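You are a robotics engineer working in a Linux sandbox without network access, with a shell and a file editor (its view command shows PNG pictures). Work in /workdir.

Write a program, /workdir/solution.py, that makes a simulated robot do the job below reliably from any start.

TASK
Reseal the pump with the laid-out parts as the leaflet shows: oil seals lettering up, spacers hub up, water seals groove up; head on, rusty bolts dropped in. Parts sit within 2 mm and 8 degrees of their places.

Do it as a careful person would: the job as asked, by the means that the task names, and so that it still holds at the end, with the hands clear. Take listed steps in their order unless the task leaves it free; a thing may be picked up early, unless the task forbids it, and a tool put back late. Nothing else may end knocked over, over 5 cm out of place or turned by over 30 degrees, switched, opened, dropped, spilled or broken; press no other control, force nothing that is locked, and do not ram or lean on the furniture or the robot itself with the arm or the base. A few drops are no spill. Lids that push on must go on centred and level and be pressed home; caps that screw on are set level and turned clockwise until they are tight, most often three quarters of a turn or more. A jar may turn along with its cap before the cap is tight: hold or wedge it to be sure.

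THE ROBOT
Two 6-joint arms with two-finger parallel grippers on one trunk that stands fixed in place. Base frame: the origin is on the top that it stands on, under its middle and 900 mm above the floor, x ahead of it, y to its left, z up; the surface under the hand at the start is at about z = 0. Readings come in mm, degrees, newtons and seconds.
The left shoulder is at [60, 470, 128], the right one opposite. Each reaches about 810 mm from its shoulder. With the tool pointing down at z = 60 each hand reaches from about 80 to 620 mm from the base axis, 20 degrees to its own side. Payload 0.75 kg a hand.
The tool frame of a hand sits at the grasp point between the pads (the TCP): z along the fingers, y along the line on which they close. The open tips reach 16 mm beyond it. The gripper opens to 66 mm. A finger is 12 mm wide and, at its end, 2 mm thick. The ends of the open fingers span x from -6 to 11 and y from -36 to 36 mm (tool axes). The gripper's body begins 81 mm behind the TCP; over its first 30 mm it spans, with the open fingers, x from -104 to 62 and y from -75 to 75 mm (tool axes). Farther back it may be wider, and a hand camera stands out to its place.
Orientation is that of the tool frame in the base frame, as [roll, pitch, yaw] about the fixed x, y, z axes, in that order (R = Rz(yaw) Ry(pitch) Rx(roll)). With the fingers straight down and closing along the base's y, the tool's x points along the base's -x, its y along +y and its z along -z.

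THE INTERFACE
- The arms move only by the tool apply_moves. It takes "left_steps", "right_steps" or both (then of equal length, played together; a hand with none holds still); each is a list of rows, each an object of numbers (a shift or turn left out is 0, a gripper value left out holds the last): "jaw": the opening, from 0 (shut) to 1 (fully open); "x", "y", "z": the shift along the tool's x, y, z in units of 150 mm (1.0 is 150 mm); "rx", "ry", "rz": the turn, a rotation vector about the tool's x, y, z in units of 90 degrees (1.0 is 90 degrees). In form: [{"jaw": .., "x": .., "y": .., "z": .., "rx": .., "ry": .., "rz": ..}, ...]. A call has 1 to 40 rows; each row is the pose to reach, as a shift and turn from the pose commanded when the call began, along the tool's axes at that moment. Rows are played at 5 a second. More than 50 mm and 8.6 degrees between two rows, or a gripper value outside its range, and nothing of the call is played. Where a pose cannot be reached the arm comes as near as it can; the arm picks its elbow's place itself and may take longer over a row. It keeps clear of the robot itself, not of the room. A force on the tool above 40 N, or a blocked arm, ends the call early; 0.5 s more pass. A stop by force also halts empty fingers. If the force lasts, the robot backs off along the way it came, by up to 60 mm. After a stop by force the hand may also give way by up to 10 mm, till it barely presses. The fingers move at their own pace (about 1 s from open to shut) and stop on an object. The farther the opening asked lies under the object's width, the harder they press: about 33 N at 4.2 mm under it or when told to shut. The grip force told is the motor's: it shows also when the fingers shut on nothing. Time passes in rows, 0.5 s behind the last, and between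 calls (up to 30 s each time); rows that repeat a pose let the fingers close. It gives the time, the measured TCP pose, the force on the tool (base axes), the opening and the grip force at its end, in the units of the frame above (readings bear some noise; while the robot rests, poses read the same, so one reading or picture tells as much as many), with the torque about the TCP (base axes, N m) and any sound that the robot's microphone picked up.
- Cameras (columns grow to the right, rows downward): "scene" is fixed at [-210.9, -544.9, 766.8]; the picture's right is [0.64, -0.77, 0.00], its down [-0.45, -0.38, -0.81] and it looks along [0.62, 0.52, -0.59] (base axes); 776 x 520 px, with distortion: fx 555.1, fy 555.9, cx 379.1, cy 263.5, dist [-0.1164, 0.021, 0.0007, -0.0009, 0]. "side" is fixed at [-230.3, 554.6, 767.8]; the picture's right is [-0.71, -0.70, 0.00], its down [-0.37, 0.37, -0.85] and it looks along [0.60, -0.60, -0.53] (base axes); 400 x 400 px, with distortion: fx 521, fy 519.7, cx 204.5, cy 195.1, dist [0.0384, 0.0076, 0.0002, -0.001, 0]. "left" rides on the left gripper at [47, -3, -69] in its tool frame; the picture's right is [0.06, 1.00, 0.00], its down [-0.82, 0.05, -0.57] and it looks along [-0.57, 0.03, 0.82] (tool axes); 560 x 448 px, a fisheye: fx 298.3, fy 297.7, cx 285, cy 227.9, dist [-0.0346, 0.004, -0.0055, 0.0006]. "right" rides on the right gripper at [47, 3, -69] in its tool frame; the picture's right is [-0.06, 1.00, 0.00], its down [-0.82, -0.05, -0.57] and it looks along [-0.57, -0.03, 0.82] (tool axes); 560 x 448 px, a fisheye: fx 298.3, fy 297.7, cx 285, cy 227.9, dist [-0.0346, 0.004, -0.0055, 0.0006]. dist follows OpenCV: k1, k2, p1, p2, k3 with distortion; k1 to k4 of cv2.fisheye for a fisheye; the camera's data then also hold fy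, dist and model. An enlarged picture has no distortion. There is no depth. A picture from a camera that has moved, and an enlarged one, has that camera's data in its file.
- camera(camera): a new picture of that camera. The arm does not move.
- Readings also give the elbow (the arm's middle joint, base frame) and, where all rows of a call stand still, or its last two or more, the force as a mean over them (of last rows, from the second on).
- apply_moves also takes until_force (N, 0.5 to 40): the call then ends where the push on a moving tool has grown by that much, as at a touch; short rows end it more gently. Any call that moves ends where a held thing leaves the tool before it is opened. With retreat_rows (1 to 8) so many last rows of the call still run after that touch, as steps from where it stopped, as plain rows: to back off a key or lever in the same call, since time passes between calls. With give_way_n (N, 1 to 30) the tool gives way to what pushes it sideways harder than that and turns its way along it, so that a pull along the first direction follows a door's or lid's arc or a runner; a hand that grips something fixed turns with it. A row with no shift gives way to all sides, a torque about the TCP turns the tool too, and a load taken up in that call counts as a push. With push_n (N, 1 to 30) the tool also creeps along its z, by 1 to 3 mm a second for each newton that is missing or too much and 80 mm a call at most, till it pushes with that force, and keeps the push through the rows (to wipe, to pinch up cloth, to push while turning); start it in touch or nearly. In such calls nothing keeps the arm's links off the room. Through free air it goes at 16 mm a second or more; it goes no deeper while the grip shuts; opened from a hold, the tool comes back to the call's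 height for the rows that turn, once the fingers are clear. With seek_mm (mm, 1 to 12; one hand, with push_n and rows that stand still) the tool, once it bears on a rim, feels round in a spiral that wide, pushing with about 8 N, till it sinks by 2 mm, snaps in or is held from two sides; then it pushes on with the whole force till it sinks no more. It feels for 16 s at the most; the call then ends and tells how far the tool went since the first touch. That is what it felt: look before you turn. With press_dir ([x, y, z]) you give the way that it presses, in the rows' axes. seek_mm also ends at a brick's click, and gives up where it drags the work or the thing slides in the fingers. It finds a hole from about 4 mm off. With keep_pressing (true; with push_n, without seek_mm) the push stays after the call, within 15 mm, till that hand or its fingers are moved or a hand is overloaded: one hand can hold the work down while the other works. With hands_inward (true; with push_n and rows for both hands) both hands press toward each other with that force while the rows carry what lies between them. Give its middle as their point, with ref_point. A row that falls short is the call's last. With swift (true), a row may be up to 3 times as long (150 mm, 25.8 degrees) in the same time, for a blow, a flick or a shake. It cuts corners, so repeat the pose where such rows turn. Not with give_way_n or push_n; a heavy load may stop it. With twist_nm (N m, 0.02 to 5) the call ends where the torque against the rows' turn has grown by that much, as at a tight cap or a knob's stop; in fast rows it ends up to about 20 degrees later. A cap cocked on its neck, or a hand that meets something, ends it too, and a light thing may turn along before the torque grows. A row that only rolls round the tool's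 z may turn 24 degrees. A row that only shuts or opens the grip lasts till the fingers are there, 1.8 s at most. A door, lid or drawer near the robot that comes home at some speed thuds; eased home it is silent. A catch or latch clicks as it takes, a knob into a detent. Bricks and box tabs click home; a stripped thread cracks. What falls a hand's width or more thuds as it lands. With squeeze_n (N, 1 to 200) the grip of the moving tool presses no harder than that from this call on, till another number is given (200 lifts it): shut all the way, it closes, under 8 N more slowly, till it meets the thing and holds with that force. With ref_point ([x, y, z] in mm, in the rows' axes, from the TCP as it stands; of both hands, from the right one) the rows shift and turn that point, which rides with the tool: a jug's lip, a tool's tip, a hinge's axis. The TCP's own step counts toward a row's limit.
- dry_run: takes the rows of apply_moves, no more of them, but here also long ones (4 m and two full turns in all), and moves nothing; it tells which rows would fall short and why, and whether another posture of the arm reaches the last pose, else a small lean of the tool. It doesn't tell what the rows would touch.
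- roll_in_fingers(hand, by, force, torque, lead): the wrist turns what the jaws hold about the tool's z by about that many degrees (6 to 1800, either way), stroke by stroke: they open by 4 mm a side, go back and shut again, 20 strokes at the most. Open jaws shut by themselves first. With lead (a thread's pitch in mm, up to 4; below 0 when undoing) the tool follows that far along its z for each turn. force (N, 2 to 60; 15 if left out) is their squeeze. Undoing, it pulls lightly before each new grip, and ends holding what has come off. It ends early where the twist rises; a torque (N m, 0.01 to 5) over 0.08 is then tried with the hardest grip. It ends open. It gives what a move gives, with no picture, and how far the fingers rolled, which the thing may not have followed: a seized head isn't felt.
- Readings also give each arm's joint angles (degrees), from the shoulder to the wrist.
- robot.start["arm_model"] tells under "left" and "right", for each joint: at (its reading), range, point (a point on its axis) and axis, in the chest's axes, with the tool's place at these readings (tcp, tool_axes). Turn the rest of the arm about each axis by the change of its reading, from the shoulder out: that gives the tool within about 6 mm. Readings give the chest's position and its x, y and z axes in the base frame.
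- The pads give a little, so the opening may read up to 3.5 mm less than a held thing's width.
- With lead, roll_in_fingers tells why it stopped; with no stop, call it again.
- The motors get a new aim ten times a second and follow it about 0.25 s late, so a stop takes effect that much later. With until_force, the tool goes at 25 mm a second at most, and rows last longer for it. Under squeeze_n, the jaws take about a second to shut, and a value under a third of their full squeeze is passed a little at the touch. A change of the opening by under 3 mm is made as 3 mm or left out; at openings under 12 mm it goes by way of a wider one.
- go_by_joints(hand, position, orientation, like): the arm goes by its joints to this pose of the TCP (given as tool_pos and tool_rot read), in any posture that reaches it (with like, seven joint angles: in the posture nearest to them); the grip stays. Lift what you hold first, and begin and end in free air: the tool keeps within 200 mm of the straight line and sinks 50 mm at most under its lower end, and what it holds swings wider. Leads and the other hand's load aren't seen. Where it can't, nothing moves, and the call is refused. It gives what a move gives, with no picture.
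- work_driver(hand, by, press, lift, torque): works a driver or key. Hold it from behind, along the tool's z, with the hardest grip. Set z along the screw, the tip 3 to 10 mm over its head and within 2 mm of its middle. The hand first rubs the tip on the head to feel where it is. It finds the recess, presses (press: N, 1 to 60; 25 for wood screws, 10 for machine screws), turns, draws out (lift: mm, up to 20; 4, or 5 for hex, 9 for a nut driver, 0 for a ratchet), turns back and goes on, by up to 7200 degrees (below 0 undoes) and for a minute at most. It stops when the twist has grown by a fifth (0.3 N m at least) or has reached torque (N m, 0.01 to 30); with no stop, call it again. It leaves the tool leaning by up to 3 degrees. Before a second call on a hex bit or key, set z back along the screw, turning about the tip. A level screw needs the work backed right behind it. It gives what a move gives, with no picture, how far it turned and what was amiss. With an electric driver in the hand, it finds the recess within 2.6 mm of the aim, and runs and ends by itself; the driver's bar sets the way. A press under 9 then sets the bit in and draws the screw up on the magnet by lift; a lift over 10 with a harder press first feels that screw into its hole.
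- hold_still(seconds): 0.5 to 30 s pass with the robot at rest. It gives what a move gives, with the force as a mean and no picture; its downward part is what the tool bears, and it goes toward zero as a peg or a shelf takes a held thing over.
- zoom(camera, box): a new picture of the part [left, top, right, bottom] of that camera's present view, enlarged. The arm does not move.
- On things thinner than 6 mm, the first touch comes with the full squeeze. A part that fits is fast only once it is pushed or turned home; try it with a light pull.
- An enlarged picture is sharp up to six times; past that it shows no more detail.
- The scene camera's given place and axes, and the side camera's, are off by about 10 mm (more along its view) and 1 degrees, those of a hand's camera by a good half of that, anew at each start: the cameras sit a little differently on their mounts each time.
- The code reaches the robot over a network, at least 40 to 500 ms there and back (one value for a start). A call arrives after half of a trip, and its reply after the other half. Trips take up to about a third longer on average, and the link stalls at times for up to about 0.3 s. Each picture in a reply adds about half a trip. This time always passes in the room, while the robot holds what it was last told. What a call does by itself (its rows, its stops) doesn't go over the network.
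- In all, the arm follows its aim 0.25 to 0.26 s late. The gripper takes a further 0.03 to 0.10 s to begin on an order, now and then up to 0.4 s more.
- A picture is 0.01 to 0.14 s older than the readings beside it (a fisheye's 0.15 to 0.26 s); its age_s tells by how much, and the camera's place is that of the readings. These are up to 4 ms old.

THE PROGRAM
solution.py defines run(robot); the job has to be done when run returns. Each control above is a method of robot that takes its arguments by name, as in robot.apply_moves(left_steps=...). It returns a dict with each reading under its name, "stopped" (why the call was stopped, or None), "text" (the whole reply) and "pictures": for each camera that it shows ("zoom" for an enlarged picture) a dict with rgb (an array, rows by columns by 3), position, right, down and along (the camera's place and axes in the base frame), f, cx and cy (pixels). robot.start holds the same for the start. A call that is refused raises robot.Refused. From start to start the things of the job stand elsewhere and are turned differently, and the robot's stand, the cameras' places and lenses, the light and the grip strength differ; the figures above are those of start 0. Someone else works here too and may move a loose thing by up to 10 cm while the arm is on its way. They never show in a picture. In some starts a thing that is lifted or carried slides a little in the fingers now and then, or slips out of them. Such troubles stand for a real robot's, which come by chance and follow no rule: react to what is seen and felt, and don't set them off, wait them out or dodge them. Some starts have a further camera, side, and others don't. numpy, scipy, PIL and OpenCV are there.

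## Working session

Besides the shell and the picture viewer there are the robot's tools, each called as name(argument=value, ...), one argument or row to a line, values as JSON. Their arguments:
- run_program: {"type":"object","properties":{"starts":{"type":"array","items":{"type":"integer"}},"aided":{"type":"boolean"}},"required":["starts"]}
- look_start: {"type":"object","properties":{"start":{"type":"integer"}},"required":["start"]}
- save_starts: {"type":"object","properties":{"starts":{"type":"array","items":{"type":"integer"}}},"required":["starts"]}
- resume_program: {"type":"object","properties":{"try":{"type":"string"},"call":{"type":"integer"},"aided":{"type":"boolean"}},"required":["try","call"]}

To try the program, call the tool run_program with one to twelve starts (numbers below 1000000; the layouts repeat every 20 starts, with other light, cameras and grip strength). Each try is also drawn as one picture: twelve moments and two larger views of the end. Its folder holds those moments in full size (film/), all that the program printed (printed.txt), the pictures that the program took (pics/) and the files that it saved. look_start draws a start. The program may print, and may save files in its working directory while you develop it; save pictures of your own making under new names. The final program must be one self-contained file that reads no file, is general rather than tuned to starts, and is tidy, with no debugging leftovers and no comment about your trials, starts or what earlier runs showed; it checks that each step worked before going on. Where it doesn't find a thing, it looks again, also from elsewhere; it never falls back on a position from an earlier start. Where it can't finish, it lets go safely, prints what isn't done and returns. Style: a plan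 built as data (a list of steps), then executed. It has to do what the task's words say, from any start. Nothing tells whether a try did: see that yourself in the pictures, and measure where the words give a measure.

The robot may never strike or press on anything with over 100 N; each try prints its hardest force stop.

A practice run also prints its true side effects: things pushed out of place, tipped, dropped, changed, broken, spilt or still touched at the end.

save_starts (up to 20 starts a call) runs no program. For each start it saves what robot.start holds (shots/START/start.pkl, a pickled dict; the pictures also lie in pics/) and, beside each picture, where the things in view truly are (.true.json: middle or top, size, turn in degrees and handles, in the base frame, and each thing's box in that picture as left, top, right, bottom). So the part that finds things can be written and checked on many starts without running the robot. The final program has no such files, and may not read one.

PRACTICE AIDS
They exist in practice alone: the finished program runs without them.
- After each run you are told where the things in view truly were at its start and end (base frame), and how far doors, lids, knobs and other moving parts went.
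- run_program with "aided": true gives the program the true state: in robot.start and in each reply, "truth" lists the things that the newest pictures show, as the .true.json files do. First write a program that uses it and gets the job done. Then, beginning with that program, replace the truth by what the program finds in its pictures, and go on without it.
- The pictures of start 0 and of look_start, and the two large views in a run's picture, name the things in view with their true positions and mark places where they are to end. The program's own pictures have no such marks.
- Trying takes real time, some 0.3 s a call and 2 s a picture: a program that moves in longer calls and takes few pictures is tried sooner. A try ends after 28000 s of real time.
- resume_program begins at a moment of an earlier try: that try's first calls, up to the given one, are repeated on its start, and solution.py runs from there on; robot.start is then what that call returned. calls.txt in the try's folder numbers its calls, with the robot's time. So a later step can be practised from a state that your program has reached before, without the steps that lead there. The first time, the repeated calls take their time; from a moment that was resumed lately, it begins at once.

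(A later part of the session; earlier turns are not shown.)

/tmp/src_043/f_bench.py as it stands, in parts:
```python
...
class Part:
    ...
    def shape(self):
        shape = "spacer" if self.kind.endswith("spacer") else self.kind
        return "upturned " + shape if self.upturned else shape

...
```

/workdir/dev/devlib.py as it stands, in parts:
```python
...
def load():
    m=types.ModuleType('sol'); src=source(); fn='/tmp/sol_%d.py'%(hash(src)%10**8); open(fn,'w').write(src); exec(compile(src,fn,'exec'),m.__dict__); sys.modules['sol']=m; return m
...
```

run_program(
  starts=[91,93,94,95,96,97,98,99,100,101,102,103],
)

```text
start 91: the program ran to its end; ended at 1495 s after 703 calls; force stops 0; side effects: none; picture: runs/043_start91/film.png
truly, at the start (base frame, mm): oil seal middle [288.0, 89.0, 2.0], turned 20.0 degrees; oil seal middle [453.0, -220.0, 2.0], turned -148.0 degrees; oil seal middle [354.0, -275.0, 2.0], turned 6.0 degrees; clean brass spacer middle [468.0, 77.0, 4.0], turned -144.0 degrees; clean brass spacer middle [447.0, 23.0, 4.0], turned -171.0 degrees; scuffed brass spacer middle [431.0, -26.0, 4.0], turned -87.0 degrees; water seal middle [351.0, -25.0, 4.0], turned -98.0 degrees; water seal middle [304.0, -181.0, 3.0], turned -134.0 degrees; water seal middle [382.0, 74.0, 3.0], turned 27.0 degrees; brass pump head middle [562.0, 4.0, 24.0], turned 79.0 degrees; rusty bolt middle [472.0, -80.0, 4.0], turned 7.0 degrees; rusty bolt middle [370.0, 24.0, 4.0], turned 4.0 degrees; rusty bolt middle [284.0, 28.0, 4.0], turned 178.0 degrees; rusty bolt middle [220.0, 23.0, 4.0], turned -69.0 degrees; rusty bolt middle [225.0, -73.0, 4.0], turned -82.0 degrees; middle pump plunger middle [390.0, 210.0, 91.0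], slid to 3.5 (shut -4.0, open 4.0)
truly, at the end (base frame, mm): oil seal middle [390.0, 180.0, 84.0], turned 38.0 degrees; oil seal middle [390.0, 210.0, 84.0], turned -17.0 degrees; oil seal middle [390.0, 240.0, 84.0], turned 136.0 degrees; clean brass spacer middle [390.0, 210.0, 91.0], turned 143.0 degrees; clean brass spacer middle [390.0, 240.0, 91.0], turned 158.0 degrees; scuffed brass spacer middle [390.0, 180.0, 91.0], turned -68.0 degrees; water seal middle [390.0, 210.0, 97.0], turned -171.0 degrees; water seal middle [390.0, 240.0, 97.0], turned -19.0 degrees; water seal middle [390.0, 180.0, 97.0], turned -41.0 degrees; brass pump head middle [390.0, 210.0, 106.0], turned -90.0 degrees; rusty bolt middle [368.0, 210.0, 92.0], turned 56.0 degrees; rusty bolt middle [368.0, 156.0, 92.0], turned 79.0 degrees; rusty bolt middle [412.0, 264.0, 92.0], turned -121.0 degrees; rusty bolt middle [412.0, 156.0, 92.0], turned -124.0 degrees; rusty bolt middle [368.0, 264.0, 92.0], turned 34.0 degrees; valve plug middle [390.0, 240.0, 133.0], turned -90.0 degrees
truly, parts that move: middle pump plunger slides from -4 (shut) to 4 (open) mm: 3.5 at the start, -4.2 to 3.5 on the way, -4.1 at the end; torn carton flap turns from 0 (shut) to 120 (open) degrees: -0 at the start, -0 to -0 on the way, -0 at the end; pump hand wheel turns from 0 (shut) to 360 (open) degrees: 0 at the start, 0 to 0 on the way, 0 at the end; left pump plunger slides from -4 (shut) to 4 (open) mm: -0 at the start, -4.2 to -0 on the way, -4.2 at the end; right pump plunger slides from -4 (shut) to 4 (open) mm: -3.5 at the start, -4.2 to -3.5 on the way, -4.2 at the end
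water seal on plunger 3: no water seal was found.

start 93: the program ran to its end; ended at 1278 s after 637 calls; force stops 1, the hardest at 40 N; side effects: none; picture: runs/043_start93/film.png
truly, at the start (base frame, mm): oil seal middle [567.0, -71.0, 2.0], turned -6.0 degrees; oil seal middle [394.0, 20.0, 2.0], turned -160.0 degrees; oil seal middle [339.0, -121.0, 2.0], turned -172.0 degrees; clean brass spacer middle [270.0, 4.0, 6.0], turned -46.0 degrees; clean brass spacer middle [293.0, -144.0, 4.0], turned 55.0 degrees; scuffed brass spacer middle [441.0, 106.0, 4.0], turned -130.0 degrees; water seal middle [378.0, -243.0, 3.0], turned -102.0 degrees; water seal middle [229.0, -156.0, 3.0], turned 122.0 degrees; water seal middle [379.0, 123.0, 3.0], turned 109.0 degrees; brass pump head middle [554.0, 87.0, 24.0], turned 64.0 degrees; rusty bolt middle [458.0, 34.0, 4.0], turned -26.0 degrees; rusty bolt middle [361.0, 59.0, 4.0], turned -1.0 degrees; rusty bolt middle [302.0, 54.0, 4.0], turned 175.0 degrees; rusty bolt middle [231.0, 69.0, 4.0], turned -98.0 degrees; rusty bolt middle [218.0, 8.0, 4.0], turned -104.0 degrees; right pump plunger middle [390.0, 230.0, 84.0], slid to -3.5 (shut -4.0, open 4.0)
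truly, at the end (base frame, mm): oil seal middle [390.0, 290.0, 84.0], turned 103.0 degrees; oil seal middle [390.0, 230.0, 84.0], turned -159.0 degrees; oil seal middle [390.0, 260.0, 84.0], turned -65.0 degrees; clean brass spacer middle [390.0, 260.0, 91.0], turned -68.0 degrees; clean brass spacer middle [390.0, 290.0, 91.0], turned 158.0 degrees; scuffed brass spacer middle [390.0, 230.0, 91.0], turned -95.0 degrees; water seal middle [390.0, 290.0, 97.0], turned 32.0 degrees; water seal middle [390.0, 260.0, 97.0], turned -154.0 degrees; water seal middle [390.0, 230.0, 97.0], turned 51.0 degrees; brass pump head middle [389.0, 261.0, 106.0], turned -90.0 degrees; rusty bolt middle [368.0, 260.0, 92.0], turned 56.0 degrees; rusty bolt middle [367.0, 314.0, 92.0], turned 55.0 degrees; rusty bolt middle [412.0, 314.0, 92.0], turned -79.0 degrees; rusty bolt middle [412.0, 206.0, 92.0], turned -101.0 degrees; rusty bolt middle [367.0, 206.0, 92.0], turned 79.0 degrees; valve plug middle [389.0, 291.0, 133.0], turned -90.0 degrees
truly, parts that move: right pump plunger slides from -4 (shut) to 4 (open) mm: -3.5 at the start, -4.2 to -3.5 on the way, -4.2 at the end; left pump plunger slides from -4 (shut) to 4 (open) mm: -0 at the start, -4.2 to -0 on the way, -3.9 at the end; torn carton flap turns from 0 (shut) to 120 (open) degrees: -0 at the start, -0 to -0 on the way, -0 at the end; middle pump plunger slides from -4 (shut) to 4 (open) mm: 3.5 at the start, -4.2 to 3.5 on the way, -4.2 at the end

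start 94: the program ran to its end; ended at 1197 s after 607 calls; force stops 0; side effects: none; picture: runs/043_start94/film.png
truly, at the start (base frame, mm): oil seal middle [411.0, 182.0, 2.0], turned 56.0 degrees; oil seal middle [261.0, -119.0, 2.0], turned -174.0 degrees; oil seal middle [375.0, 43.0, 2.0], turned 27.0 degrees; clean brass spacer middle [533.0, -103.0, 4.0], turned 34.0 degrees; clean brass spacer middle [414.0, 129.0, 4.0], turned 133.0 degrees; scuffed brass spacer middle [561.0, -17.0, 4.0], turned -92.0 degrees; water seal middle [275.0, -162.0, 3.0], turned -40.0 degrees; water seal middle [223.0, -29.0, 3.0], turned 101.0 degrees; water seal middle [533.0, 112.0, 3.0], turned -82.0 degrees; brass pump head middle [543.0, 186.0, 24.0], turned -174.0 degrees; rusty bolt middle [510.0, 36.0, 4.0], turned 25.0 degrees; rusty bolt middle [480.0, 107.0, 4.0], turned 17.0 degrees; rusty bolt middle [271.0, 123.0, 4.0], turned 179.0 degrees; rusty bolt middle [227.0, 120.0, 4.0], turned -96.0 degrees; rusty bolt middle [217.0, 47.0, 4.0], turned -66.0 degrees; torn carton flap middle [364.0, -26.0, 7.0], turned to -0.0 degrees (shut 0.0, open 120.0)
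truly, at the end (base frame, mm): oil seal middle [390.0, 280.0, 84.0], turned -36.0 degrees; oil seal middle [390.0, 340.0, 84.0], turned -74.0 degrees; oil seal middle [390.0, 310.0, 84.0], turned 77.0 degrees; clean brass spacer middle [390.0, 340.0, 91.0], turned 113.0 degrees; clean brass spacer middle [390.0, 310.0, 91.0], turned 173.0 degrees; scuffed brass spacer middle [390.0, 280.0, 91.0], turned -52.0 degrees; water seal middle [390.0, 340.0, 97.0], turned 35.0 degrees; water seal middle [390.0, 280.0, 97.0], turned 8.0 degrees; water seal middle [390.0, 310.0, 97.0], turned -132.0 degrees; brass pump head middle [390.0, 310.0, 106.0], turned -90.0 degrees; rusty bolt middle [368.0, 310.0, 92.0], turned 57.0 degrees; rusty bolt middle [368.0, 364.0, 92.0], turned -77.0 degrees; rusty bolt middle [412.0, 364.0, 92.0], turned -56.0 degrees; rusty bolt middle [413.0, 256.0, 92.0], turned -107.0 degrees; rusty bolt middle [368.0, 256.0, 92.0], turned 56.0 degrees; valve plug middle [390.0, 340.0, 133.0], turned -90.0 degrees
truly, parts that move: torn carton flap turns from 0 (shut) to 120 (open) degrees: -0 at the start, -0 to -0 on the way, -0 at the end; left pump plunger slides from -4 (shut) to 4 (open) mm: -0 at the start, -4.2 to 4.2 on the way, -4.2 at the end; right pump plunger slides from -4 (shut) to 4 (open) mm: -3.5 at the start, -4.2 to -3.5 on the way, -4.2 at the end; middle pump plunger slides from -4 (shut) to 4 (open) mm: 3.5 at the start, -4.2 to 3.5 on the way, -4.2 at the end

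start 95: the program ran to its end; ended at 1330 s after 603 calls; force stops 0; side effects: none; picture: runs/043_start95/film.png
truly, at the start (base frame, mm): oil seal middle [223.0, -113.0, 2.0], turned -62.0 degrees; oil seal middle [395.0, 8.0, 2.0], turned -83.0 degrees; oil seal middle [523.0, -62.0, 2.0], turned 7.0 degrees; clean brass spacer middle [288.0, -80.0, 6.0], turned -49.0 degrees; clean brass spacer middle [245.0, -161.0, 4.0], turned 160.0 degrees; scuffed brass spacer middle [388.0, 69.0, 4.0], turned -89.0 degrees; water seal middle [347.0, -79.0, 4.0], turned 169.0 degrees; water seal middle [539.0, 78.0, 3.0], turned 138.0 degrees; water seal middle [479.0, 94.0, 3.0], turned 81.0 degrees; brass pump head middle [534.0, 11.0, 24.0], turned -4.0 degrees; rusty bolt middle [396.0, -32.0, 4.0], turned 5.0 degrees; rusty bolt middle [310.0, 20.0, 4.0], turned -3.0 degrees; rusty bolt middle [276.0, -22.0, 4.0], turned -178.0 degrees; rusty bolt middle [260.0, 22.0, 4.0], turned -87.0 degrees; rusty bolt middle [212.0, 4.0, 4.0], turned -97.0 degrees; right pump plunger middle [390.0, 180.0, 84.0], slid to -3.5 (shut -4.0, open 4.0)
truly, at the end (base frame, mm): oil seal middle [390.0, 210.0, 84.0], turned 8.0 degrees; oil seal middle [390.0, 180.0, 84.0], turned -94.0 degrees; oil seal middle [390.0, 240.0, 84.0], turned 59.0 degrees; clean brass spacer middle [390.0, 210.0, 91.0], turned -82.0 degrees; clean brass spacer middle [390.0, 240.0, 91.0], turned -98.0 degrees; scuffed brass spacer middle [390.0, 180.0, 91.0], turned -146.0 degrees; water seal middle [390.0, 210.0, 97.0], turned -142.0 degrees; water seal middle [390.0, 240.0, 97.0], turned -157.0 degrees; water seal middle [390.0, 180.0, 97.0], turned 7.0 degrees;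 brass pump head middle [390.0, 211.0, 106.0], turned -90.0 degrees; rusty bolt middle [368.0, 210.0, 92.0], turned 56.0 degrees; rusty bolt middle [368.0, 156.0, 92.0], turned 57.0 degrees; rusty bolt middle [368.0, 264.0, 92.0], turned 56.0 degrees; rusty bolt middle [412.0, 264.0, 92.0], turned -123.0 degrees; rusty bolt middle [412.0, 156.0, 92.0], turned -102.0 degrees; valve plug middle [390.0, 241.0, 133.0], turned -90.0 degrees
truly, parts that move: right pump plunger slides from -4 (shut) to 4 (open) mm: -3.5 at the start, -4.2 to -3.5 on the way, -4.2 at the end; pump hand wheel turns from 0 (shut) to 360 (open) degrees: 0 at the start, 0 to 0 on the way, 0 at the end; torn carton flap turns from 0 (shut) to 120 (open) degrees: -0 at the start, -0 to -0 on the way, -0 at the end; left pump plunger slides from -4 (shut) to 4 (open) mm: -0 at the start, -4.2 to -0 on the way, -4.2 at the end; middle pump plunger slides from -4 (shut) to 4 (open) mm: 3.5 at the start, -4.2 to 3.5 on the way, -4.2 at the end

start 96: the program ran to its end; ended at 1220 s after 627 calls; force stops 1, the hardest at 40 N; side effects: none; picture: runs/043_start96/film.png
truly, at the start (base frame, mm): oil seal middle [437.0, -51.0, 2.0], turned -37.0 degrees; oil seal middle [513.0, 76.0, 2.0], turned -78.0 degrees; oil seal middle [217.0, -161.0, 2.0], turned -88.0 degrees; clean brass spacer middle [424.0, 70.0, 4.0], turned 20.0 degrees; clean brass spacer middle [342.0, -73.0, 6.0], turned 33.0 degrees; scuffed brass spacer middle [333.0, -248.0, 4.0], turned -93.0 degrees; water seal middle [474.0, 89.0, 3.0], turned -177.0 degrees; water seal middle [268.0, -159.0, 3.0], turned -65.0 degrees; water seal middle [369.0, 80.0, 3.0], turned -98.0 degrees; brass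 pump head middle [567.0, -40.0, 24.0], turned 170.0 degrees; rusty bolt middle [435.0, -15.0, 4.0], turned 1.0 degrees; rusty bolt middle [368.0, 11.0, 4.0], turned 4.0 degrees; rusty bolt middle [305.0, 19.0, 4.0], turned -178.0 degrees; rusty bolt middle [240.0, 20.0, 4.0], turned -75.0 degrees; rusty bolt middle [221.0, -52.0, 4.0], turned -94.0 degrees; middle pump plunger middle [390.0, 210.0, 91.0], slid to 3.5 (shut -4.0, open 4.0)
truly, at the end (base frame, mm): oil seal middle [390.0, 210.0, 84.0], turned 32.0 degrees; oil seal middle [390.0, 180.0, 84.0], turned -127.0 degrees; oil seal middle [390.0, 240.0, 84.0], turned 9.0 degrees; clean brass spacer middle [390.0, 210.0, 91.0], turned -34.0 degrees; clean brass spacer middle [390.0, 240.0, 91.0], turned 99.0 degrees; scuffed brass spacer middle [390.0, 180.0, 91.0], turned 7.0 degrees; water seal middle [390.0, 210.0, 97.0], turned 103.0 degrees; water seal middle [390.0, 240.0, 97.0], turned 3.0 degrees; water seal middle [390.0, 180.0, 97.0], turned -154.0 degrees; brass pump head middle [390.0, 211.0, 106.0], turned -90.0 degrees; rusty bolt middle [368.0, 210.0, 92.0], turned 56.0 degrees; rusty bolt middle [368.0, 264.0, 92.0], turned 56.0 degrees; rusty bolt middle [412.0, 264.0, 92.0], turned -124.0 degrees; rusty bolt middle [412.0, 156.0, 92.0], turned -124.0 degrees; rusty bolt middle [367.0, 156.0, 92.0], turned 79.0 degrees; valve plug middle [390.0, 241.0, 133.0], turned -90.0 degrees
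truly, parts that move: middle pump plunger slides from -4 (shut) to 4 (open) mm: 3.5 at the start, -4.2 to 3.5 on the way, -4.2 at the end; torn carton flap turns from 0 (shut) to 120 (open) degrees: -0 at the start, -0 to -0 on the way, -0 at the end; left pump plunger slides from -4 (shut) to 4 (open) mm: -0 at the start, -4.2 to -0 on the way, -4.2 at the end; right pump plunger slides from -4 (shut) to 4 (open) mm: -3.5 at the start, -4.2 to -3.5 on the way, -4.1 at the end

start 97: the program ran to its end; ended at 1072 s after 569 calls; force stops 0; side effects: none; picture: runs/043_start97/film.png
truly, at the start (base frame, mm): oil seal middle [301.0, -231.0, 2.0], turned 148.0 degrees; oil seal middle [387.0, -24.0, 2.0], turned 88.0 degrees; oil seal middle [274.0, 46.0, 2.0], turned 36.0 degrees; clean brass spacer middle [211.0, -69.0, 4.0], turned 137.0 degrees; clean brass spacer middle [343.0, 125.0, 4.0], turned 59.0 degrees; scuffed brass spacer middle [400.0, 106.0, 4.0], turned 43.0 degrees; water seal middle [253.0, 141.0, 3.0], turned 6.0 degrees; water seal middle [476.0, -164.0, 3.0], turned 79.0 degrees; water seal middle [418.0, 42.0, 3.0], turned -161.0 degrees; brass pump head middle [564.0, 78.0, 24.0], turned 115.0 degrees; rusty bolt middle [467.0, 31.0, 4.0], turned -23.0 degrees; rusty bolt middle [348.0, 63.0, 4.0], turned 4.0 degrees; rusty bolt middle [283.0, 83.0, 4.0], turned 172.0 degrees; rusty bolt middle [225.0, 68.0, 4.0], turned -102.0 degrees; rusty bolt middle [229.0, 10.0, 4.0], turned -80.0 degrees; middle pump plunger middle [390.0, 260.0, 91.0], slid to 3.5 (shut -4.0, open 4.0)
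truly, at the end (base frame, mm): oil seal middle [390.0, 290.0, 84.0], turned -100.0 degrees; oil seal middle [390.0, 260.0, 84.0], turned 58.0 degrees; oil seal middle [390.0, 230.0, 84.0], turned 97.0 degrees; clean brass spacer middle [390.0, 290.0, 91.0], turned 174.0 degrees; clean brass spacer middle [390.0, 260.0, 91.0], turned -7.0 degrees; scuffed brass spacer middle [390.0, 230.0, 91.0], turned 83.0 degrees; water seal middle [390.0, 230.0, 97.0], turned 19.0 degrees; water seal middle [390.0, 290.0, 97.0], turned 173.0 degrees; water seal middle [390.0, 260.0, 97.0], turned 180.0 degrees; brass pump head middle [389.0, 261.0, 106.0], turned -90.0 degrees; rusty bolt middle [368.0, 261.0, 92.0], turned 79.0 degrees; rusty bolt middle [367.0, 314.0, 92.0], turned 79.0 degrees; rusty bolt middle [412.0, 315.0, 92.0], turned -169.0 degrees; rusty bolt middle [412.0, 207.0, 92.0], turned -124.0 degrees; rusty bolt middle [367.0, 206.0, 92.0], turned 11.0 degrees; valve plug middle [389.0, 291.0, 133.0], turned -90.0 degrees
truly, parts that move: middle pump plunger slides from -4 (shut) to 4 (open) mm: 3.5 at the start, -4.2 to 3.5 on the way, -4.2 at the end; left pump plunger slides from -4 (shut) to 4 (open) mm: -0 at the start, -4.2 to -0 on the way, -4.2 at the end; torn carton flap turns from 0 (shut) to 120 (open) degrees: -0 at the start, -0 to -0 on the way, -0 at the end; right pump plunger slides from -4 (shut) to 4 (open) mm: -3.5 at the start, -4.2 to -3.5 on the way, -4.2 at the end

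start 98: the program ran to its end; ended at 1542 s after 626 calls; force stops 0; side effects: none; picture: runs/043_start98/film.png
truly, at the start (base frame, mm): oil seal middle [218.0, -76.0, 2.0], turned -92.0 degrees; oil seal middle [457.0, 3.0, 3.0], turned 43.0 degrees; oil seal middle [442.0, -188.0, 2.0], turned -38.0 degrees; clean brass spacer middle [373.0, -234.0, 4.0], turned -27.0 degrees; clean brass spacer middle [297.0, -120.0, 4.0], turned 35.0 degrees; scuffed brass spacer middle [345.0, 116.0, 4.0], turned 7.0 degrees; water seal middle [441.0, 143.0, 3.0], turned 172.0 degrees; water seal middle [284.0, 14.0, 3.0], turned 81.0 degrees; water seal middle [557.0, 0.0, 3.0], turned -168.0 degrees; brass pump head middle [569.0, 146.0, 24.0], turned -1.0 degrees; rusty bolt middle [422.0, 66.0, 4.0], turned -7.0 degrees; rusty bolt middle [347.0, 70.0, 4.0], turned -23.0 degrees; rusty bolt middle [289.0, 63.0, 4.0], turned 165.0 degrees; rusty bolt middle [210.0, 62.0, 4.0], turned -89.0 degrees; rusty bolt middle [216.0, 6.0, 4.0], turned -71.0 degrees; right pump plunger middle [390.0, 230.0, 84.0], slid to -3.5 (shut -4.0, open 4.0)
truly, at the end (base frame, mm): oil seal middle [390.0, 230.0, 84.0], turned -96.0 degrees; oil seal middle [390.0, 260.0, 84.0], turned -158.0 degrees; clean brass spacer middle [390.0, 290.0, 91.0], turned 104.0 degrees; clean brass spacer middle [390.0, 260.0, 91.0], turned 142.0 degrees; scuffed brass spacer middle [390.0, 230.0, 91.0], turned -36.0 degrees; water seal middle [390.0, 230.0, 97.0], turned 3.0 degrees; water seal middle [390.0, 260.0, 97.0], turned 84.0 degrees; water seal middle [390.0, 290.0, 97.0], turned -98.0 degrees; brass pump head middle [390.0, 260.0, 106.0], turned -90.0 degrees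; rusty bolt middle [368.0, 260.0, 92.0], turned 34.0 degrees; rusty bolt middle [368.0, 314.0, 92.0], turned 79.0 degrees; rusty bolt middle [412.0, 314.0, 92.0], turned -146.0 degrees; rusty bolt middle [412.0, 206.0, 92.0], turned -124.0 degrees; rusty bolt middle [368.0, 206.0, 92.0], turned 56.0 degrees; valve plug middle [390.0, 290.0, 133.0], turned -90.0 degrees; valve plug middle [390.0, 260.0, 133.0], turned -90.0 degrees
truly, parts that move: right pump plunger slides from -4 (shut) to 4 (open) mm: -3.5 at the start, -4.2 to -3.5 on the way, -4.2 at the end; left pump plunger slides from -4 (shut) to 4 (open) mm: -0 at the start, -4.2 to -0 on the way, -4.2 at the end; torn carton flap turns from 0 (shut) to 120 (open) degrees: -0 at the start, -0 to -0 on the way, -0 at the end; middle pump plunger slides from -4 (shut) to 4 (open) mm: 3.5 at the start, -4.2 to 3.5 on the way, -4.2 at the end

start 99: the program ran to its end; ended at 1326 s after 674 calls; force stops 0; side effects: none; picture: runs/043_start99/film.png
truly, at the start (base frame, mm): oil seal middle [206.0, -166.0, 2.0], turned -19.0 degrees; oil seal middle [364.0, 57.0, 2.0], turned -58.0 degrees; oil seal middle [503.0, -239.0, 2.0], turned 170.0 degrees; clean brass spacer middle [479.0, 15.0, 4.0], turned -180.0 degrees; clean brass spacer middle [266.0, -52.0, 6.0], turned 171.0 degrees; scuffed brass spacer middle [431.0, 71.0, 4.0], turned 18.0 degrees; water seal middle [298.0, 87.0, 3.0], turned -28.0 degrees; water seal middle [318.0, -221.0, 3.0], turned 72.0 degrees; water seal middle [305.0, -172.0, 3.0], turned -17.0 degrees; brass pump head middle [554.0, 92.0, 24.0], turned -4.0 degrees; rusty bolt middle [418.0, -9.0, 4.0], turned 13.0 degrees; rusty bolt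 middle [315.0, 25.0, 4.0], turned 8.0 degrees; rusty bolt middle [274.0, -10.0, 4.0], turned 168.0 degrees; rusty bolt middle [221.0, 16.0, 4.0], turned -91.0 degrees; rusty bolt middle [222.0, -86.0, 4.0], turned -75.0 degrees; middle pump plunger middle [390.0, 210.0, 91.0], slid to 3.5 (shut -4.0, open 4.0)
truly, at the end (base frame, mm): oil seal middle [390.0, 210.0, 84.0], turned 67.0 degrees; oil seal middle [390.0, 180.0, 84.0], turned -5.0 degrees; clean brass spacer middle [390.0, 240.0, 91.0], turned -68.0 degrees; clean brass spacer middle [390.0, 210.0, 91.0], turned 127.0 degrees; scuffed brass spacer middle [390.0, 180.0, 91.0], turned -37.0 degrees; water seal middle [390.0, 180.0, 97.0], turned -15.0 degrees; water seal middle [390.0, 240.0, 97.0], turned 177.0 degrees; water seal middle [390.0, 210.0, 97.0], turned 58.0 degrees; brass pump head middle [390.0, 210.0, 106.0], turned -90.0 degrees; rusty bolt middle [368.0, 210.0, 92.0], turned 34.0 degrees; rusty bolt middle [412.0, 264.0, 92.0], turned -146.0 degrees; rusty bolt middle [368.0, 156.0, 92.0], turned 56.0 degrees; rusty bolt middle [412.0, 156.0, 92.0], turned -101.0 degrees; rusty bolt middle [367.0, 264.0, 92.0], turned 56.0 degrees; tiny o-ring middle [227.0, -459.0, 5.0], turned -88.0 degrees; white sorting tray middle [227.0, -459.0, 9.0], turned -88.0 degrees
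truly, parts that move: middle pump plunger slides from -4 (shut) to 4 (open) mm: 3.5 at the start, -4.2 to 3.5 on the way, -4.2 at the end; torn carton flap turns from 0 (shut) to 120 (open) degrees: -0 at the start, -0 to -0 on the way, -0 at the end; pump hand wheel turns from 0 (shut) to 360 (open) degrees: 0 at the start, 0 to 0 on the way, 0 at the end; right pump plunger slides from -4 (shut) to 4 (open) mm: -3.5 at the start, -4.2 to -3.5 on the way, -4.2 at the end; left pump plunger slides from -4 (shut) to 4 (open) mm: -0 at the start, -4.2 to -0 on the way, -4.2 at the end

start 100: the program ran to its end; ended at 1268 s after 634 calls; force stops 1, the hardest at 40 N; side effects: none; picture: runs/043_start100/film.png
truly, at the start (base frame, mm): oil seal middle [211.0, -197.0, 2.0], turned 63.0 degrees; oil seal middle [441.0, 84.0, 2.0], turned 178.0 degrees; oil seal middle [355.0, 98.0, 2.0], turned 126.0 degrees; clean brass spacer middle [289.0, 27.0, 4.0], turned -12.0 degrees; clean brass spacer middle [439.0, 29.0, 4.0], turned 81.0 degrees; scuffed brass spacer middle [371.0, -260.0, 4.0], turned -100.0 degrees; water seal middle [343.0, -88.0, 4.0], turned -48.0 degrees; water seal middle [491.0, 51.0, 3.0], turned 167.0 degrees; water seal middle [265.0, -181.0, 3.0], turned -9.0 degrees; brass pump head middle [550.0, -29.0, 24.0], turned -9.0 degrees; rusty bolt middle [423.0, -32.0, 4.0], turned -19.0 degrees; rusty bolt middle [350.0, 10.0, 4.0], turned 0.0 degrees; rusty bolt middle [278.0, -18.0, 4.0], turned -179.0 degrees; rusty bolt middle [223.0, 19.0, 4.0], turned -124.0 degrees; rusty bolt middle [215.0, -69.0, 4.0], turned -72.0 degrees; right pump plunger middle [390.0, 180.0, 84.0], slid to -3.5 (shut -4.0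, open 4.0)
truly, at the end (base frame, mm): oil seal middle [390.0, 240.0, 84.0], turned 67.0 degrees; oil seal middle [390.0, 210.0, 84.0], turned 89.0 degrees; oil seal middle [390.0, 180.0, 84.0], turned -47.0 degrees; clean brass spacer middle [390.0, 210.0, 91.0], turned 53.0 degrees; clean brass spacer middle [390.0, 240.0, 91.0], turned 37.0 degrees; scuffed brass spacer middle [390.0, 180.0, 91.0], turned 35.0 degrees; water seal middle [390.0, 210.0, 97.0], turned 42.0 degrees; water seal middle [390.0, 180.0, 97.0], turned 136.0 degrees; water seal middle [390.0, 240.0, 97.0], turned 92.0 degrees; brass pump head middle [390.0, 211.0, 106.0], turned -90.0 degrees; rusty bolt middle [368.0, 211.0, 92.0], turned 56.0 degrees; rusty bolt middle [367.0, 156.0, 92.0], turned 79.0 degrees; rusty bolt middle [412.0, 264.0, 92.0], turned -77.0 degrees; rusty bolt middle [412.0, 156.0, 92.0], turned -124.0 degrees; rusty bolt middle [368.0, 264.0, 92.0], turned 58.0 degrees; valve plug middle [390.0, 241.0, 133.0], turned -90.0 degrees
truly, parts that move: right pump plunger slides from -4 (shut) to 4 (open) mm: -3.5 at the start, -4.2 to -3.5 on the way, -4.2 at the end; pump hand wheel turns from 0 (shut) to 360 (open) degrees: 0 at the start, 0 to 0 on the way, 0 at the end; torn carton flap turns from 0 (shut) to 120 (open) degrees: -0 at the start, -0 to -0 on the way, -0 at the end; left pump plunger slides from -4 (shut) to 4 (open) mm: -0 at the start, -4.2 to -0 on the way, -4.2 at the end; middle pump plunger slides from -4 (shut) to 4 (open) mm: 3.5 at the start, -4.2 to 3.5 on the way, -4.2 at the end
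oil seal on plunger 3: the oil seal is not where it lay.

start 101: the program ran to its end; ended at 1515 s after 716 calls; force stops 0; side effects: none; picture: runs/043_start101/film.png
truly, at the start (base frame, mm): oil seal middle [324.0, -214.0, 2.0], turned -2.0 degrees; oil seal middle [276.0, -209.0, 2.0], turned 106.0 degrees; oil seal middle [318.0, -80.0, 4.0], turned 34.0 degrees; clean brass spacer middle [543.0, -61.0, 4.0], turned -45.0 degrees; clean brass spacer middle [452.0, 40.0, 4.0], turned 134.0 degrees; scuffed brass spacer middle [463.0, -279.0, 4.0], turned 82.0 degrees; water seal middle [217.0, 67.0, 3.0], turned -147.0 degrees; water seal middle [390.0, -218.0, 3.0], turned 125.0 degrees; water seal middle [365.0, 61.0, 3.0], turned -22.0 degrees; brass pump head middle [561.0, 75.0, 24.0], turned 42.0 degrees; rusty bolt middle [475.0, -30.0, 4.0], turned 13.0 degrees; rusty bolt middle [322.0, 21.0, 4.0], turned -4.0 degrees; rusty bolt middle [285.0, -20.0, 4.0], turned -172.0 degrees; rusty bolt middle [227.0, 15.0, 4.0], turned -86.0 degrees; rusty bolt middle [319.0, -133.0, 4.0], turned -80.0 degrees; right pump plunger middle [390.0, 180.0, 84.0], slid to -3.5 (shut -4.0, open 4.0)
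truly, at the end (base frame, mm): oil seal middle [390.0, 240.0, 84.0], turned 42.0 degrees; oil seal middle [390.0, 210.0, 84.0], turned -153.0 degrees; oil seal middle [390.0, 180.0, 84.0], turned 104.0 degrees; clean brass spacer middle [390.0, 240.0, 91.0], turned -82.0 degrees; clean brass spacer middle [390.0, 210.0, 91.0], turned 98.0 degrees; scuffed brass spacer middle [390.0, 180.0, 91.0], turned -142.0 degrees; water seal middle [390.0, 180.0, 97.0], turned -79.0 degrees; water seal middle [390.0, 240.0, 97.0], turned -139.0 degrees; water seal middle [390.0, 210.0, 97.0], turned 23.0 degrees; brass pump head middle [390.0, 210.0, 106.0], turned -90.0 degrees; rusty bolt middle [367.0, 264.0, 92.0], turned 56.0 degrees; rusty bolt middle [412.0, 264.0, 92.0], turned -101.0 degrees; rusty bolt middle [368.0, 156.0, 92.0], turned 79.0 degrees; rusty bolt middle [412.0, 156.0, 92.0], turned -102.0 degrees; rusty bolt middle [368.0, 210.0, 92.0], turned 34.0 degrees; tiny o-ring middle [216.0, -423.0, 5.0], turned -78.0 degrees
truly, parts that move: right pump plunger slides from -4 (shut) to 4 (open) mm: -3.5 at the start, -4.2 to -3.5 on the way, -4.2 at the end; torn carton flap turns from 0 (shut) to 120 (open) degrees: -0 at the start, -0 to -0 on the way, -0 at the end; middle pump plunger slides from -4 (shut) to 4 (open) mm: 3.5 at the start, -4.2 to 3.5 on the way, -4.2 at the end; left pump plunger slides from -4 (shut) to 4 (open) mm: -0 at the start, -4.2 to 4.2 on the way, -4.2 at the end; pump hand wheel turns from 0 (shut) to 360 (open) degrees: 0 at the start, 0 to 0 on the way, 0 at the end
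oil seal on plunger 3: the oil seal is not where it lay.

start 102: the program ran to its end; ended at 1420 s after 713 calls; force stops 0; side effects: none; picture: runs/043_start102/film.png
truly, at the start (base frame, mm): oil seal middle [329.0, -233.0, 2.0], turned -99.0 degrees; oil seal middle [224.0, -145.0, 2.0], turned 34.0 degrees; oil seal middle [358.0, -76.0, 4.0], turned 111.0 degrees; clean brass spacer middle [393.0, -234.0, 4.0], turned -95.0 degrees; clean brass spacer middle [407.0, 60.0, 4.0], turned 178.0 degrees; scuffed brass spacer middle [296.0, -141.0, 4.0], turned 29.0 degrees; water seal middle [226.0, -193.0, 3.0], turned 178.0 degrees; water seal middle [457.0, 82.0, 3.0], turned -98.0 degrees; water seal middle [363.0, 59.0, 3.0], turned -125.0 degrees; brass pump head middle [544.0, -20.0, 24.0], turned -31.0 degrees; rusty bolt middle [405.0, -74.0, 4.0], turned 22.0 degrees; rusty bolt middle [426.0, -1.0, 4.0], turned -31.0 degrees; rusty bolt middle [286.0, 24.0, 4.0], turned 158.0 degrees; rusty bolt middle [230.0, 16.0, 4.0], turned -96.0 degrees; rusty bolt middle [221.0, -60.0, 4.0], turned -89.0 degrees; torn carton flap middle [364.0, -126.0, 7.0], turned to -0.0 degrees (shut 0.0, open 120.0)
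truly, at the end (base frame, mm): oil seal middle [390.0, 240.0, 84.0], turned -60.0 degrees; oil seal middle [390.0, 210.0, 84.0], turned 101.0 degrees; oil seal middle [390.0, 180.0, 84.0], turned 150.0 degrees; clean brass spacer middle [390.0, 240.0, 91.0], turned 38.0 degrees; clean brass spacer middle [390.0, 210.0, 91.0], turned -127.0 degrees; scuffed brass spacer middle [390.0, 180.0, 91.0], turned 128.0 degrees; water seal middle [390.0, 240.0, 97.0], turned -91.0 degrees; water seal middle [390.0, 210.0, 97.0], turned 166.0 degrees; water seal middle [390.0, 180.0, 97.0], turned -116.0 degrees; brass pump head middle [389.0, 211.0, 106.0], turned -90.0 degrees; rusty bolt middle [368.0, 210.0, 92.0], turned 34.0 degrees; rusty bolt middle [367.0, 264.0, 92.0], turned 103.0 degrees; rusty bolt middle [412.0, 264.0, 92.0], turned -124.0 degrees; rusty bolt middle [412.0, 156.0, 92.0], turned -101.0 degrees; rusty bolt middle [367.0, 156.0, 92.0], turned 79.0 degrees; tiny o-ring middle [228.0, -412.0, 5.0], turned -82.0 degrees
truly, parts that move: torn carton flap turns from 0 (shut) to 120 (open) degrees: -0 at the start, -0 to -0 on the way, -0 at the end; pump hand wheel turns from 0 (shut) to 360 (open) degrees: 0 at the start, 0 to 0 on the way, 0 at the end; left pump plunger slides from -4 (shut) to 4 (open) mm: -0 at the start, -4.2 to 4.2 on the way, -4.2 at the end; right pump plunger slides from -4 (shut) to 4 (open) mm: -3.5 at the start, -4.2 to -3.5 on the way, -4.2 at the end; middle pump plunger slides from -4 (shut) to 4 (open) mm: 3.5 at the start, -4.2 to 3.5 on the way, -4.2 at the end

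start 103: the program ran to its end; ended at 1690 s after 765 calls; force stops 0; side effects: none; picture: runs/043_start103/film.png
truly, at the start (base frame, mm): oil seal middle [325.0, -45.0, 3.0], turned 65.0 degrees; oil seal middle [214.0, 89.0, 2.0], turned -62.0 degrees; oil seal middle [220.0, -160.0, 2.0], turned 7.0 degrees; clean brass spacer middle [456.0, -284.0, 4.0], turned -76.0 degrees; clean brass spacer middle [538.0, -102.0, 4.0], turned 89.0 degrees; scuffed brass spacer middle [292.0, -221.0, 4.0], turned -155.0 degrees; water seal middle [464.0, -224.0, 3.0], turned 48.0 degrees; water seal middle [287.0, -157.0, 3.0], turned -109.0 degrees; water seal middle [377.0, 61.0, 3.0], turned 144.0 degrees; brass pump head middle [482.0, 50.0, 24.0], turned 30.0 degrees; rusty bolt middle [410.0, -44.0, 4.0], turned 8.0 degrees; rusty bolt middle [374.0, 16.0, 4.0], turned -17.0 degrees; rusty bolt middle [281.0, -3.0, 4.0], turned 165.0 degrees; rusty bolt middle [219.0, 20.0, 4.0], turned -90.0 degrees; rusty bolt middle [211.0, -37.0, 4.0], turned -93.0 degrees; right pump plunger middle [390.0, 180.0, 84.0], slid to -3.5 (shut -4.0, open 4.0)
truly, at the end (base frame, mm): oil seal middle [390.0, 210.0, 84.0], turned 74.0 degrees; oil seal middle [390.0, 180.0, 84.0], turned -82.0 degrees; oil seal middle [390.0, 240.0, 84.0], turned 116.0 degrees; clean brass spacer middle [390.0, 240.0, 91.0], turned 37.0 degrees; scuffed brass spacer middle [390.0, 180.0, 91.0], turned -49.0 degrees; water seal middle [390.0, 240.0, 97.0], turned -170.0 degrees; water seal middle [390.0, 210.0, 97.0], turned -1.0 degrees; brass pump head middle [389.0, 210.0, 106.0], turned -90.0 degrees; rusty bolt middle [368.0, 210.0, 92.0], turned 34.0 degrees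; rusty bolt middle [367.0, 264.0, 92.0], turned 79.0 degrees; rusty bolt middle [412.0, 264.0, 92.0], turned -124.0 degrees; rusty bolt middle [412.0, 156.0, 92.0], turned -124.0 degrees; rusty bolt middle [367.0, 156.0, 92.0], turned 34.0 degrees; tiny o-ring middle [247.0, -429.0, 5.0], turned -74.0 degrees; white sorting tray middle [247.0, -429.0, 9.0], turned -74.0 degrees; valve plug middle [389.0, 240.0, 133.0], turned -90.0 degrees
truly, parts that move: right pump plunger slides from -4 (shut) to 4 (open) mm: -3.5 at the start, -4.2 to -3.5 on the way, -4.2 at the end; torn carton flap turns from 0 (shut) to 120 (open) degrees: -0 at the start, -0 to -0 on the way, -0 at the end; pump hand wheel turns from 0 (shut) to 360 (open) degrees: 0 at the start, 0 to 0 on the way, 0 at the end; left pump plunger slides from -4 (shut) to 4 (open) mm: -0 at the start, -4.2 to -0 on the way, -4.2 at the end; middle pump plunger slides from -4 (shut) to 4 (open) mm: 3.5 at the start, -4.2 to 3.5 on the way, -4.2 at the end
head on the pump: the head is not where it stood.
bolt in boss 1: the bolt is not where it lay.
```

```bash
cd /workdir; for s in 91 93 94 95 96 97 98 99 100 101 102 103; do echo "== $s: $(cat runs/043_start$s/printed.txt | tr '\n' '|')"; done; ls runs/043_start98; ls runs/043_start98/pics | wc -l; ls runs/043_start98/pics | tail -8; cat runs/043_start98/pics/$(ls runs/043_start98/pics | grep zoom.json | tail -1); cat dev/src/i_rings.py | sed -n 95,176p
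```

```text
== 91: water seal on plunger 3: no water seal was found.|
== 93: 
== 94: 
== 95: 
== 96: 
== 97: 
== 98: 
== 99: 
== 100: oil seal on plunger 3: the oil seal is not where it lay.|
== 101: oil seal on plunger 3: the oil seal is not where it lay.|
== 102: 
== 103: head on the pump: the head is not where it stood.|bolt in boss 1: the bolt is not where it lay.|
calls.txt
film
film.png
pics
printed.txt
solution.py
244
679_zoom.json
679_zoom.png
681_zoom.json
681_zoom.png
683_zoom.json
683_zoom.png
685_zoom.json
685_zoom.png
{"position": [452.6, 269.2, 226.5], "right": [-0.8856, 0.4634, 0.0325], "down": [0.4396, 0.8585, -0.2642], "along": [-0.1504, -0.2198, -0.9639], "f": 1319.5, "cx": 243.9, "cy": 778.6, "age_s": 0.21}            if not on_plunger:
                self.take_aim(part, index, 11, np.arange(13.5, 22.6 if attempt else 15.1, 0.75))
                if self.hook_on(part, index):
                    arm.rise(self.seat(part, index)[2] - 2 - arm.true_pose()(part.hold.p)[2], 3, rest=2)
                    note("seat", arm.true_pose()(part.hold.p) - self.seat(part, index), arm.reading["left_ft_force"])
                elif self.is_gripped(part, arm):
                    arm.rise(22)
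                    if self.is_gripped(part, arm):
                        continue
                self.release(part, arm, max(self.plungers[index, 2] + 6 - arm.true_pose()(TIP)[2], 5))
            offset, tilt = self.look_at_seat(part, index)
            if offset[2] < 3 and radial(offset) < 2 and tilt < 8:
                self.spacer_tops[index] = part.pose.p[2] + SPACER_HEIGHT
                return
            on_plunger = not self.take_off(part)
        raise Failed("the %s does not go onto its plunger" % part.kind)

    def push_in_plunger(self, index, stop):
        """A plunger that stands far out gives way under a hard ring and wedges a soft one."""
        arm, top = self.left, self.plungers[index]
        self.go(arm, pose_at(np.r_[top[:2], self.pump.p[2] + 28], TIP, self.along_pump()), 0)
        for push in (7, 10, 14):
            arm.lower(TIP, stop - push, 2, rest=3)
            note("pushed in", index, arm.true_pose()(TIP) - np.r_[top[:2], stop], arm.reading["left_ft_force"])
            if arm.true_pose()(TIP)[2] < stop + 1.2:
                break
        top[2] = stop
        arm.rise(14)

    def lay_on(self, part, index):
        """Set a level ring down on its seat; the hand gives way outward as it bears down."""
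        arm, seat = self.left, self.seat(part, index)
        goal = self.ring_over(part, index, 0, seat[2] - self.plungers[index, 2], 0)
        arm.follow([(arm.above(goal, 16), 6, True), (arm.above(goal, 7), 3, False)])
        drift = 0.5 * unit((seat - arm.kin.shoulder) * [1, 1, 0])
        for landing in range(4):
            if landing:
                arm.lower(part.hold.p, seat[2] + 6)
            arm.align(part.hold.p, seat - drift, 0.45, 8)
            arm.lower(part.hold.p, seat[2] - 1.2, 1.5, rest=2)
            miss = (arm.true_pose()(part.hold.p) - seat) * [1, 1, 0]
            note("laid", arm.true_pose()(part.hold.p) - seat, arm.jaw)
            if norm(miss) < 0.85:
                break
            drift += 0.4 * miss
        self.release(part, arm, 12)

    def rub_in(self, part, index):
        """Press lightly on a ring that rests on its plunger's edge, and draw it about till it sinks."""
        arm, seat = self.left, self.seat(part, index)
        offset = (part.pose.p - seat) * [1, 1, 0]

        def tips_at(shift, z):
            return pose_at(seat + shift + z * UP, TIP, self.along_pump())

        arm.move(tips_at(offset, 20), tips_at(offset, 12), jaw=15, pace=8)
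        arm.align(TIP, seat + offset + 6 * UP, 0.6, 4)
        arm.lower(TIP, seat[2] + 3.2, 1.5)
        note("rub", arm.true_pose()(TIP) - seat, arm.jaw)
        ways = np.r_[[-unit(offset)], spokes(8) @ rot_z(heading(-offset)).T, [0 * UP]]
        arm.move(*[tips_at(2.3 * way, 3.2) for way in ways], pace=1.2)
        note("rubbed", arm.true_pose()(TIP) - seat)
        arm.rise(12)

    def lay_ring(self, part, index):
        """Put a water seal on its spacer, round the end of the plunger."""
        self.push_in_plunger(index, self.spacer_tops[index] + PLUNGER_STOP - SEATS["spacer"] - SPACER_HEIGHT)
        on_plunger = False
        for attempt in range(6):
            if not on_plunger:
                self.take_aim(part, index, 0, [self.plungers[index, 2] - self.pump.p[2]])
                self.lay_on(part, index)
            for rubs in range(3):
                offset, tilt = self.look_at_seat(part, index)
                slack = 1 + 0.15 * attempt
                if offset[2] < slack and radial(offset) < slack and tilt < 3 * slack:
                    return
                if rubs == 2 or radial(offset) > 1.2:
                    break
                self.rub_in(part, index)
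            on_plunger = not self.take_off(part)
        raise Failed("the %s does not go onto its plunger" % part.kind)
```

```bash
cd /workdir; cat > /tmp/t13.py <<'EOF'
import json,glob,cv2,numpy as np,sys
Y={91:210,93:260,94:310,95:210,96:210,97:260,98:260,99:210,100:210,101:210,102:210,103:210}
def sheet(s):
    out=[]
    for f in sorted(glob.glob(f'runs/043_start{s}/pics/*_zoom.json')):
        c=json.load(open(f)); im=cv2.imread(f[:-4]+'png'); h,w=im.shape[:2]
        ray=np.array(c['along'])+np.array(c['right'])*(w/2-c['cx'])/c['f']+np.array(c['down'])*(h/2-c['cy'])/c['f']
        p=np.array(c['position']); 
        if p[2]<120: continue
        hit=p+ray*(92-p[2])/ray[2]
        if abs(hit[0]-390)<28 and abs(hit[1]-Y[s])<55:
            im=(255*(im/255.)**0.6).astype(np.uint8); im=cv2.resize(im,(200,int(200*h/w)),interpolation=cv2.INTER_AREA)
            t=np.zeros((200,200,3),np.uint8); t[:im.shape[0]]=im[:200]
            cv2.putText(t,f.split('/')[-1][:3],(2,14),0,0.5,(0,255,0),1); out.append(t)
    return out
for s in map(int,sys.argv[1:]):
    o=sheet(s); o+= [np.zeros_like(o[0])]*(-len(o)%8)
    cv2.imwrite(f'/tmp/sheet{s}.png',np.vstack([np.hstack(o[i:i+8]) for i in range(0,len(o),8)])); print(s,len(o))
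EOF
python /tmp/t13.py 98 99 103
```

```text
98 48
99 48
103 48
```

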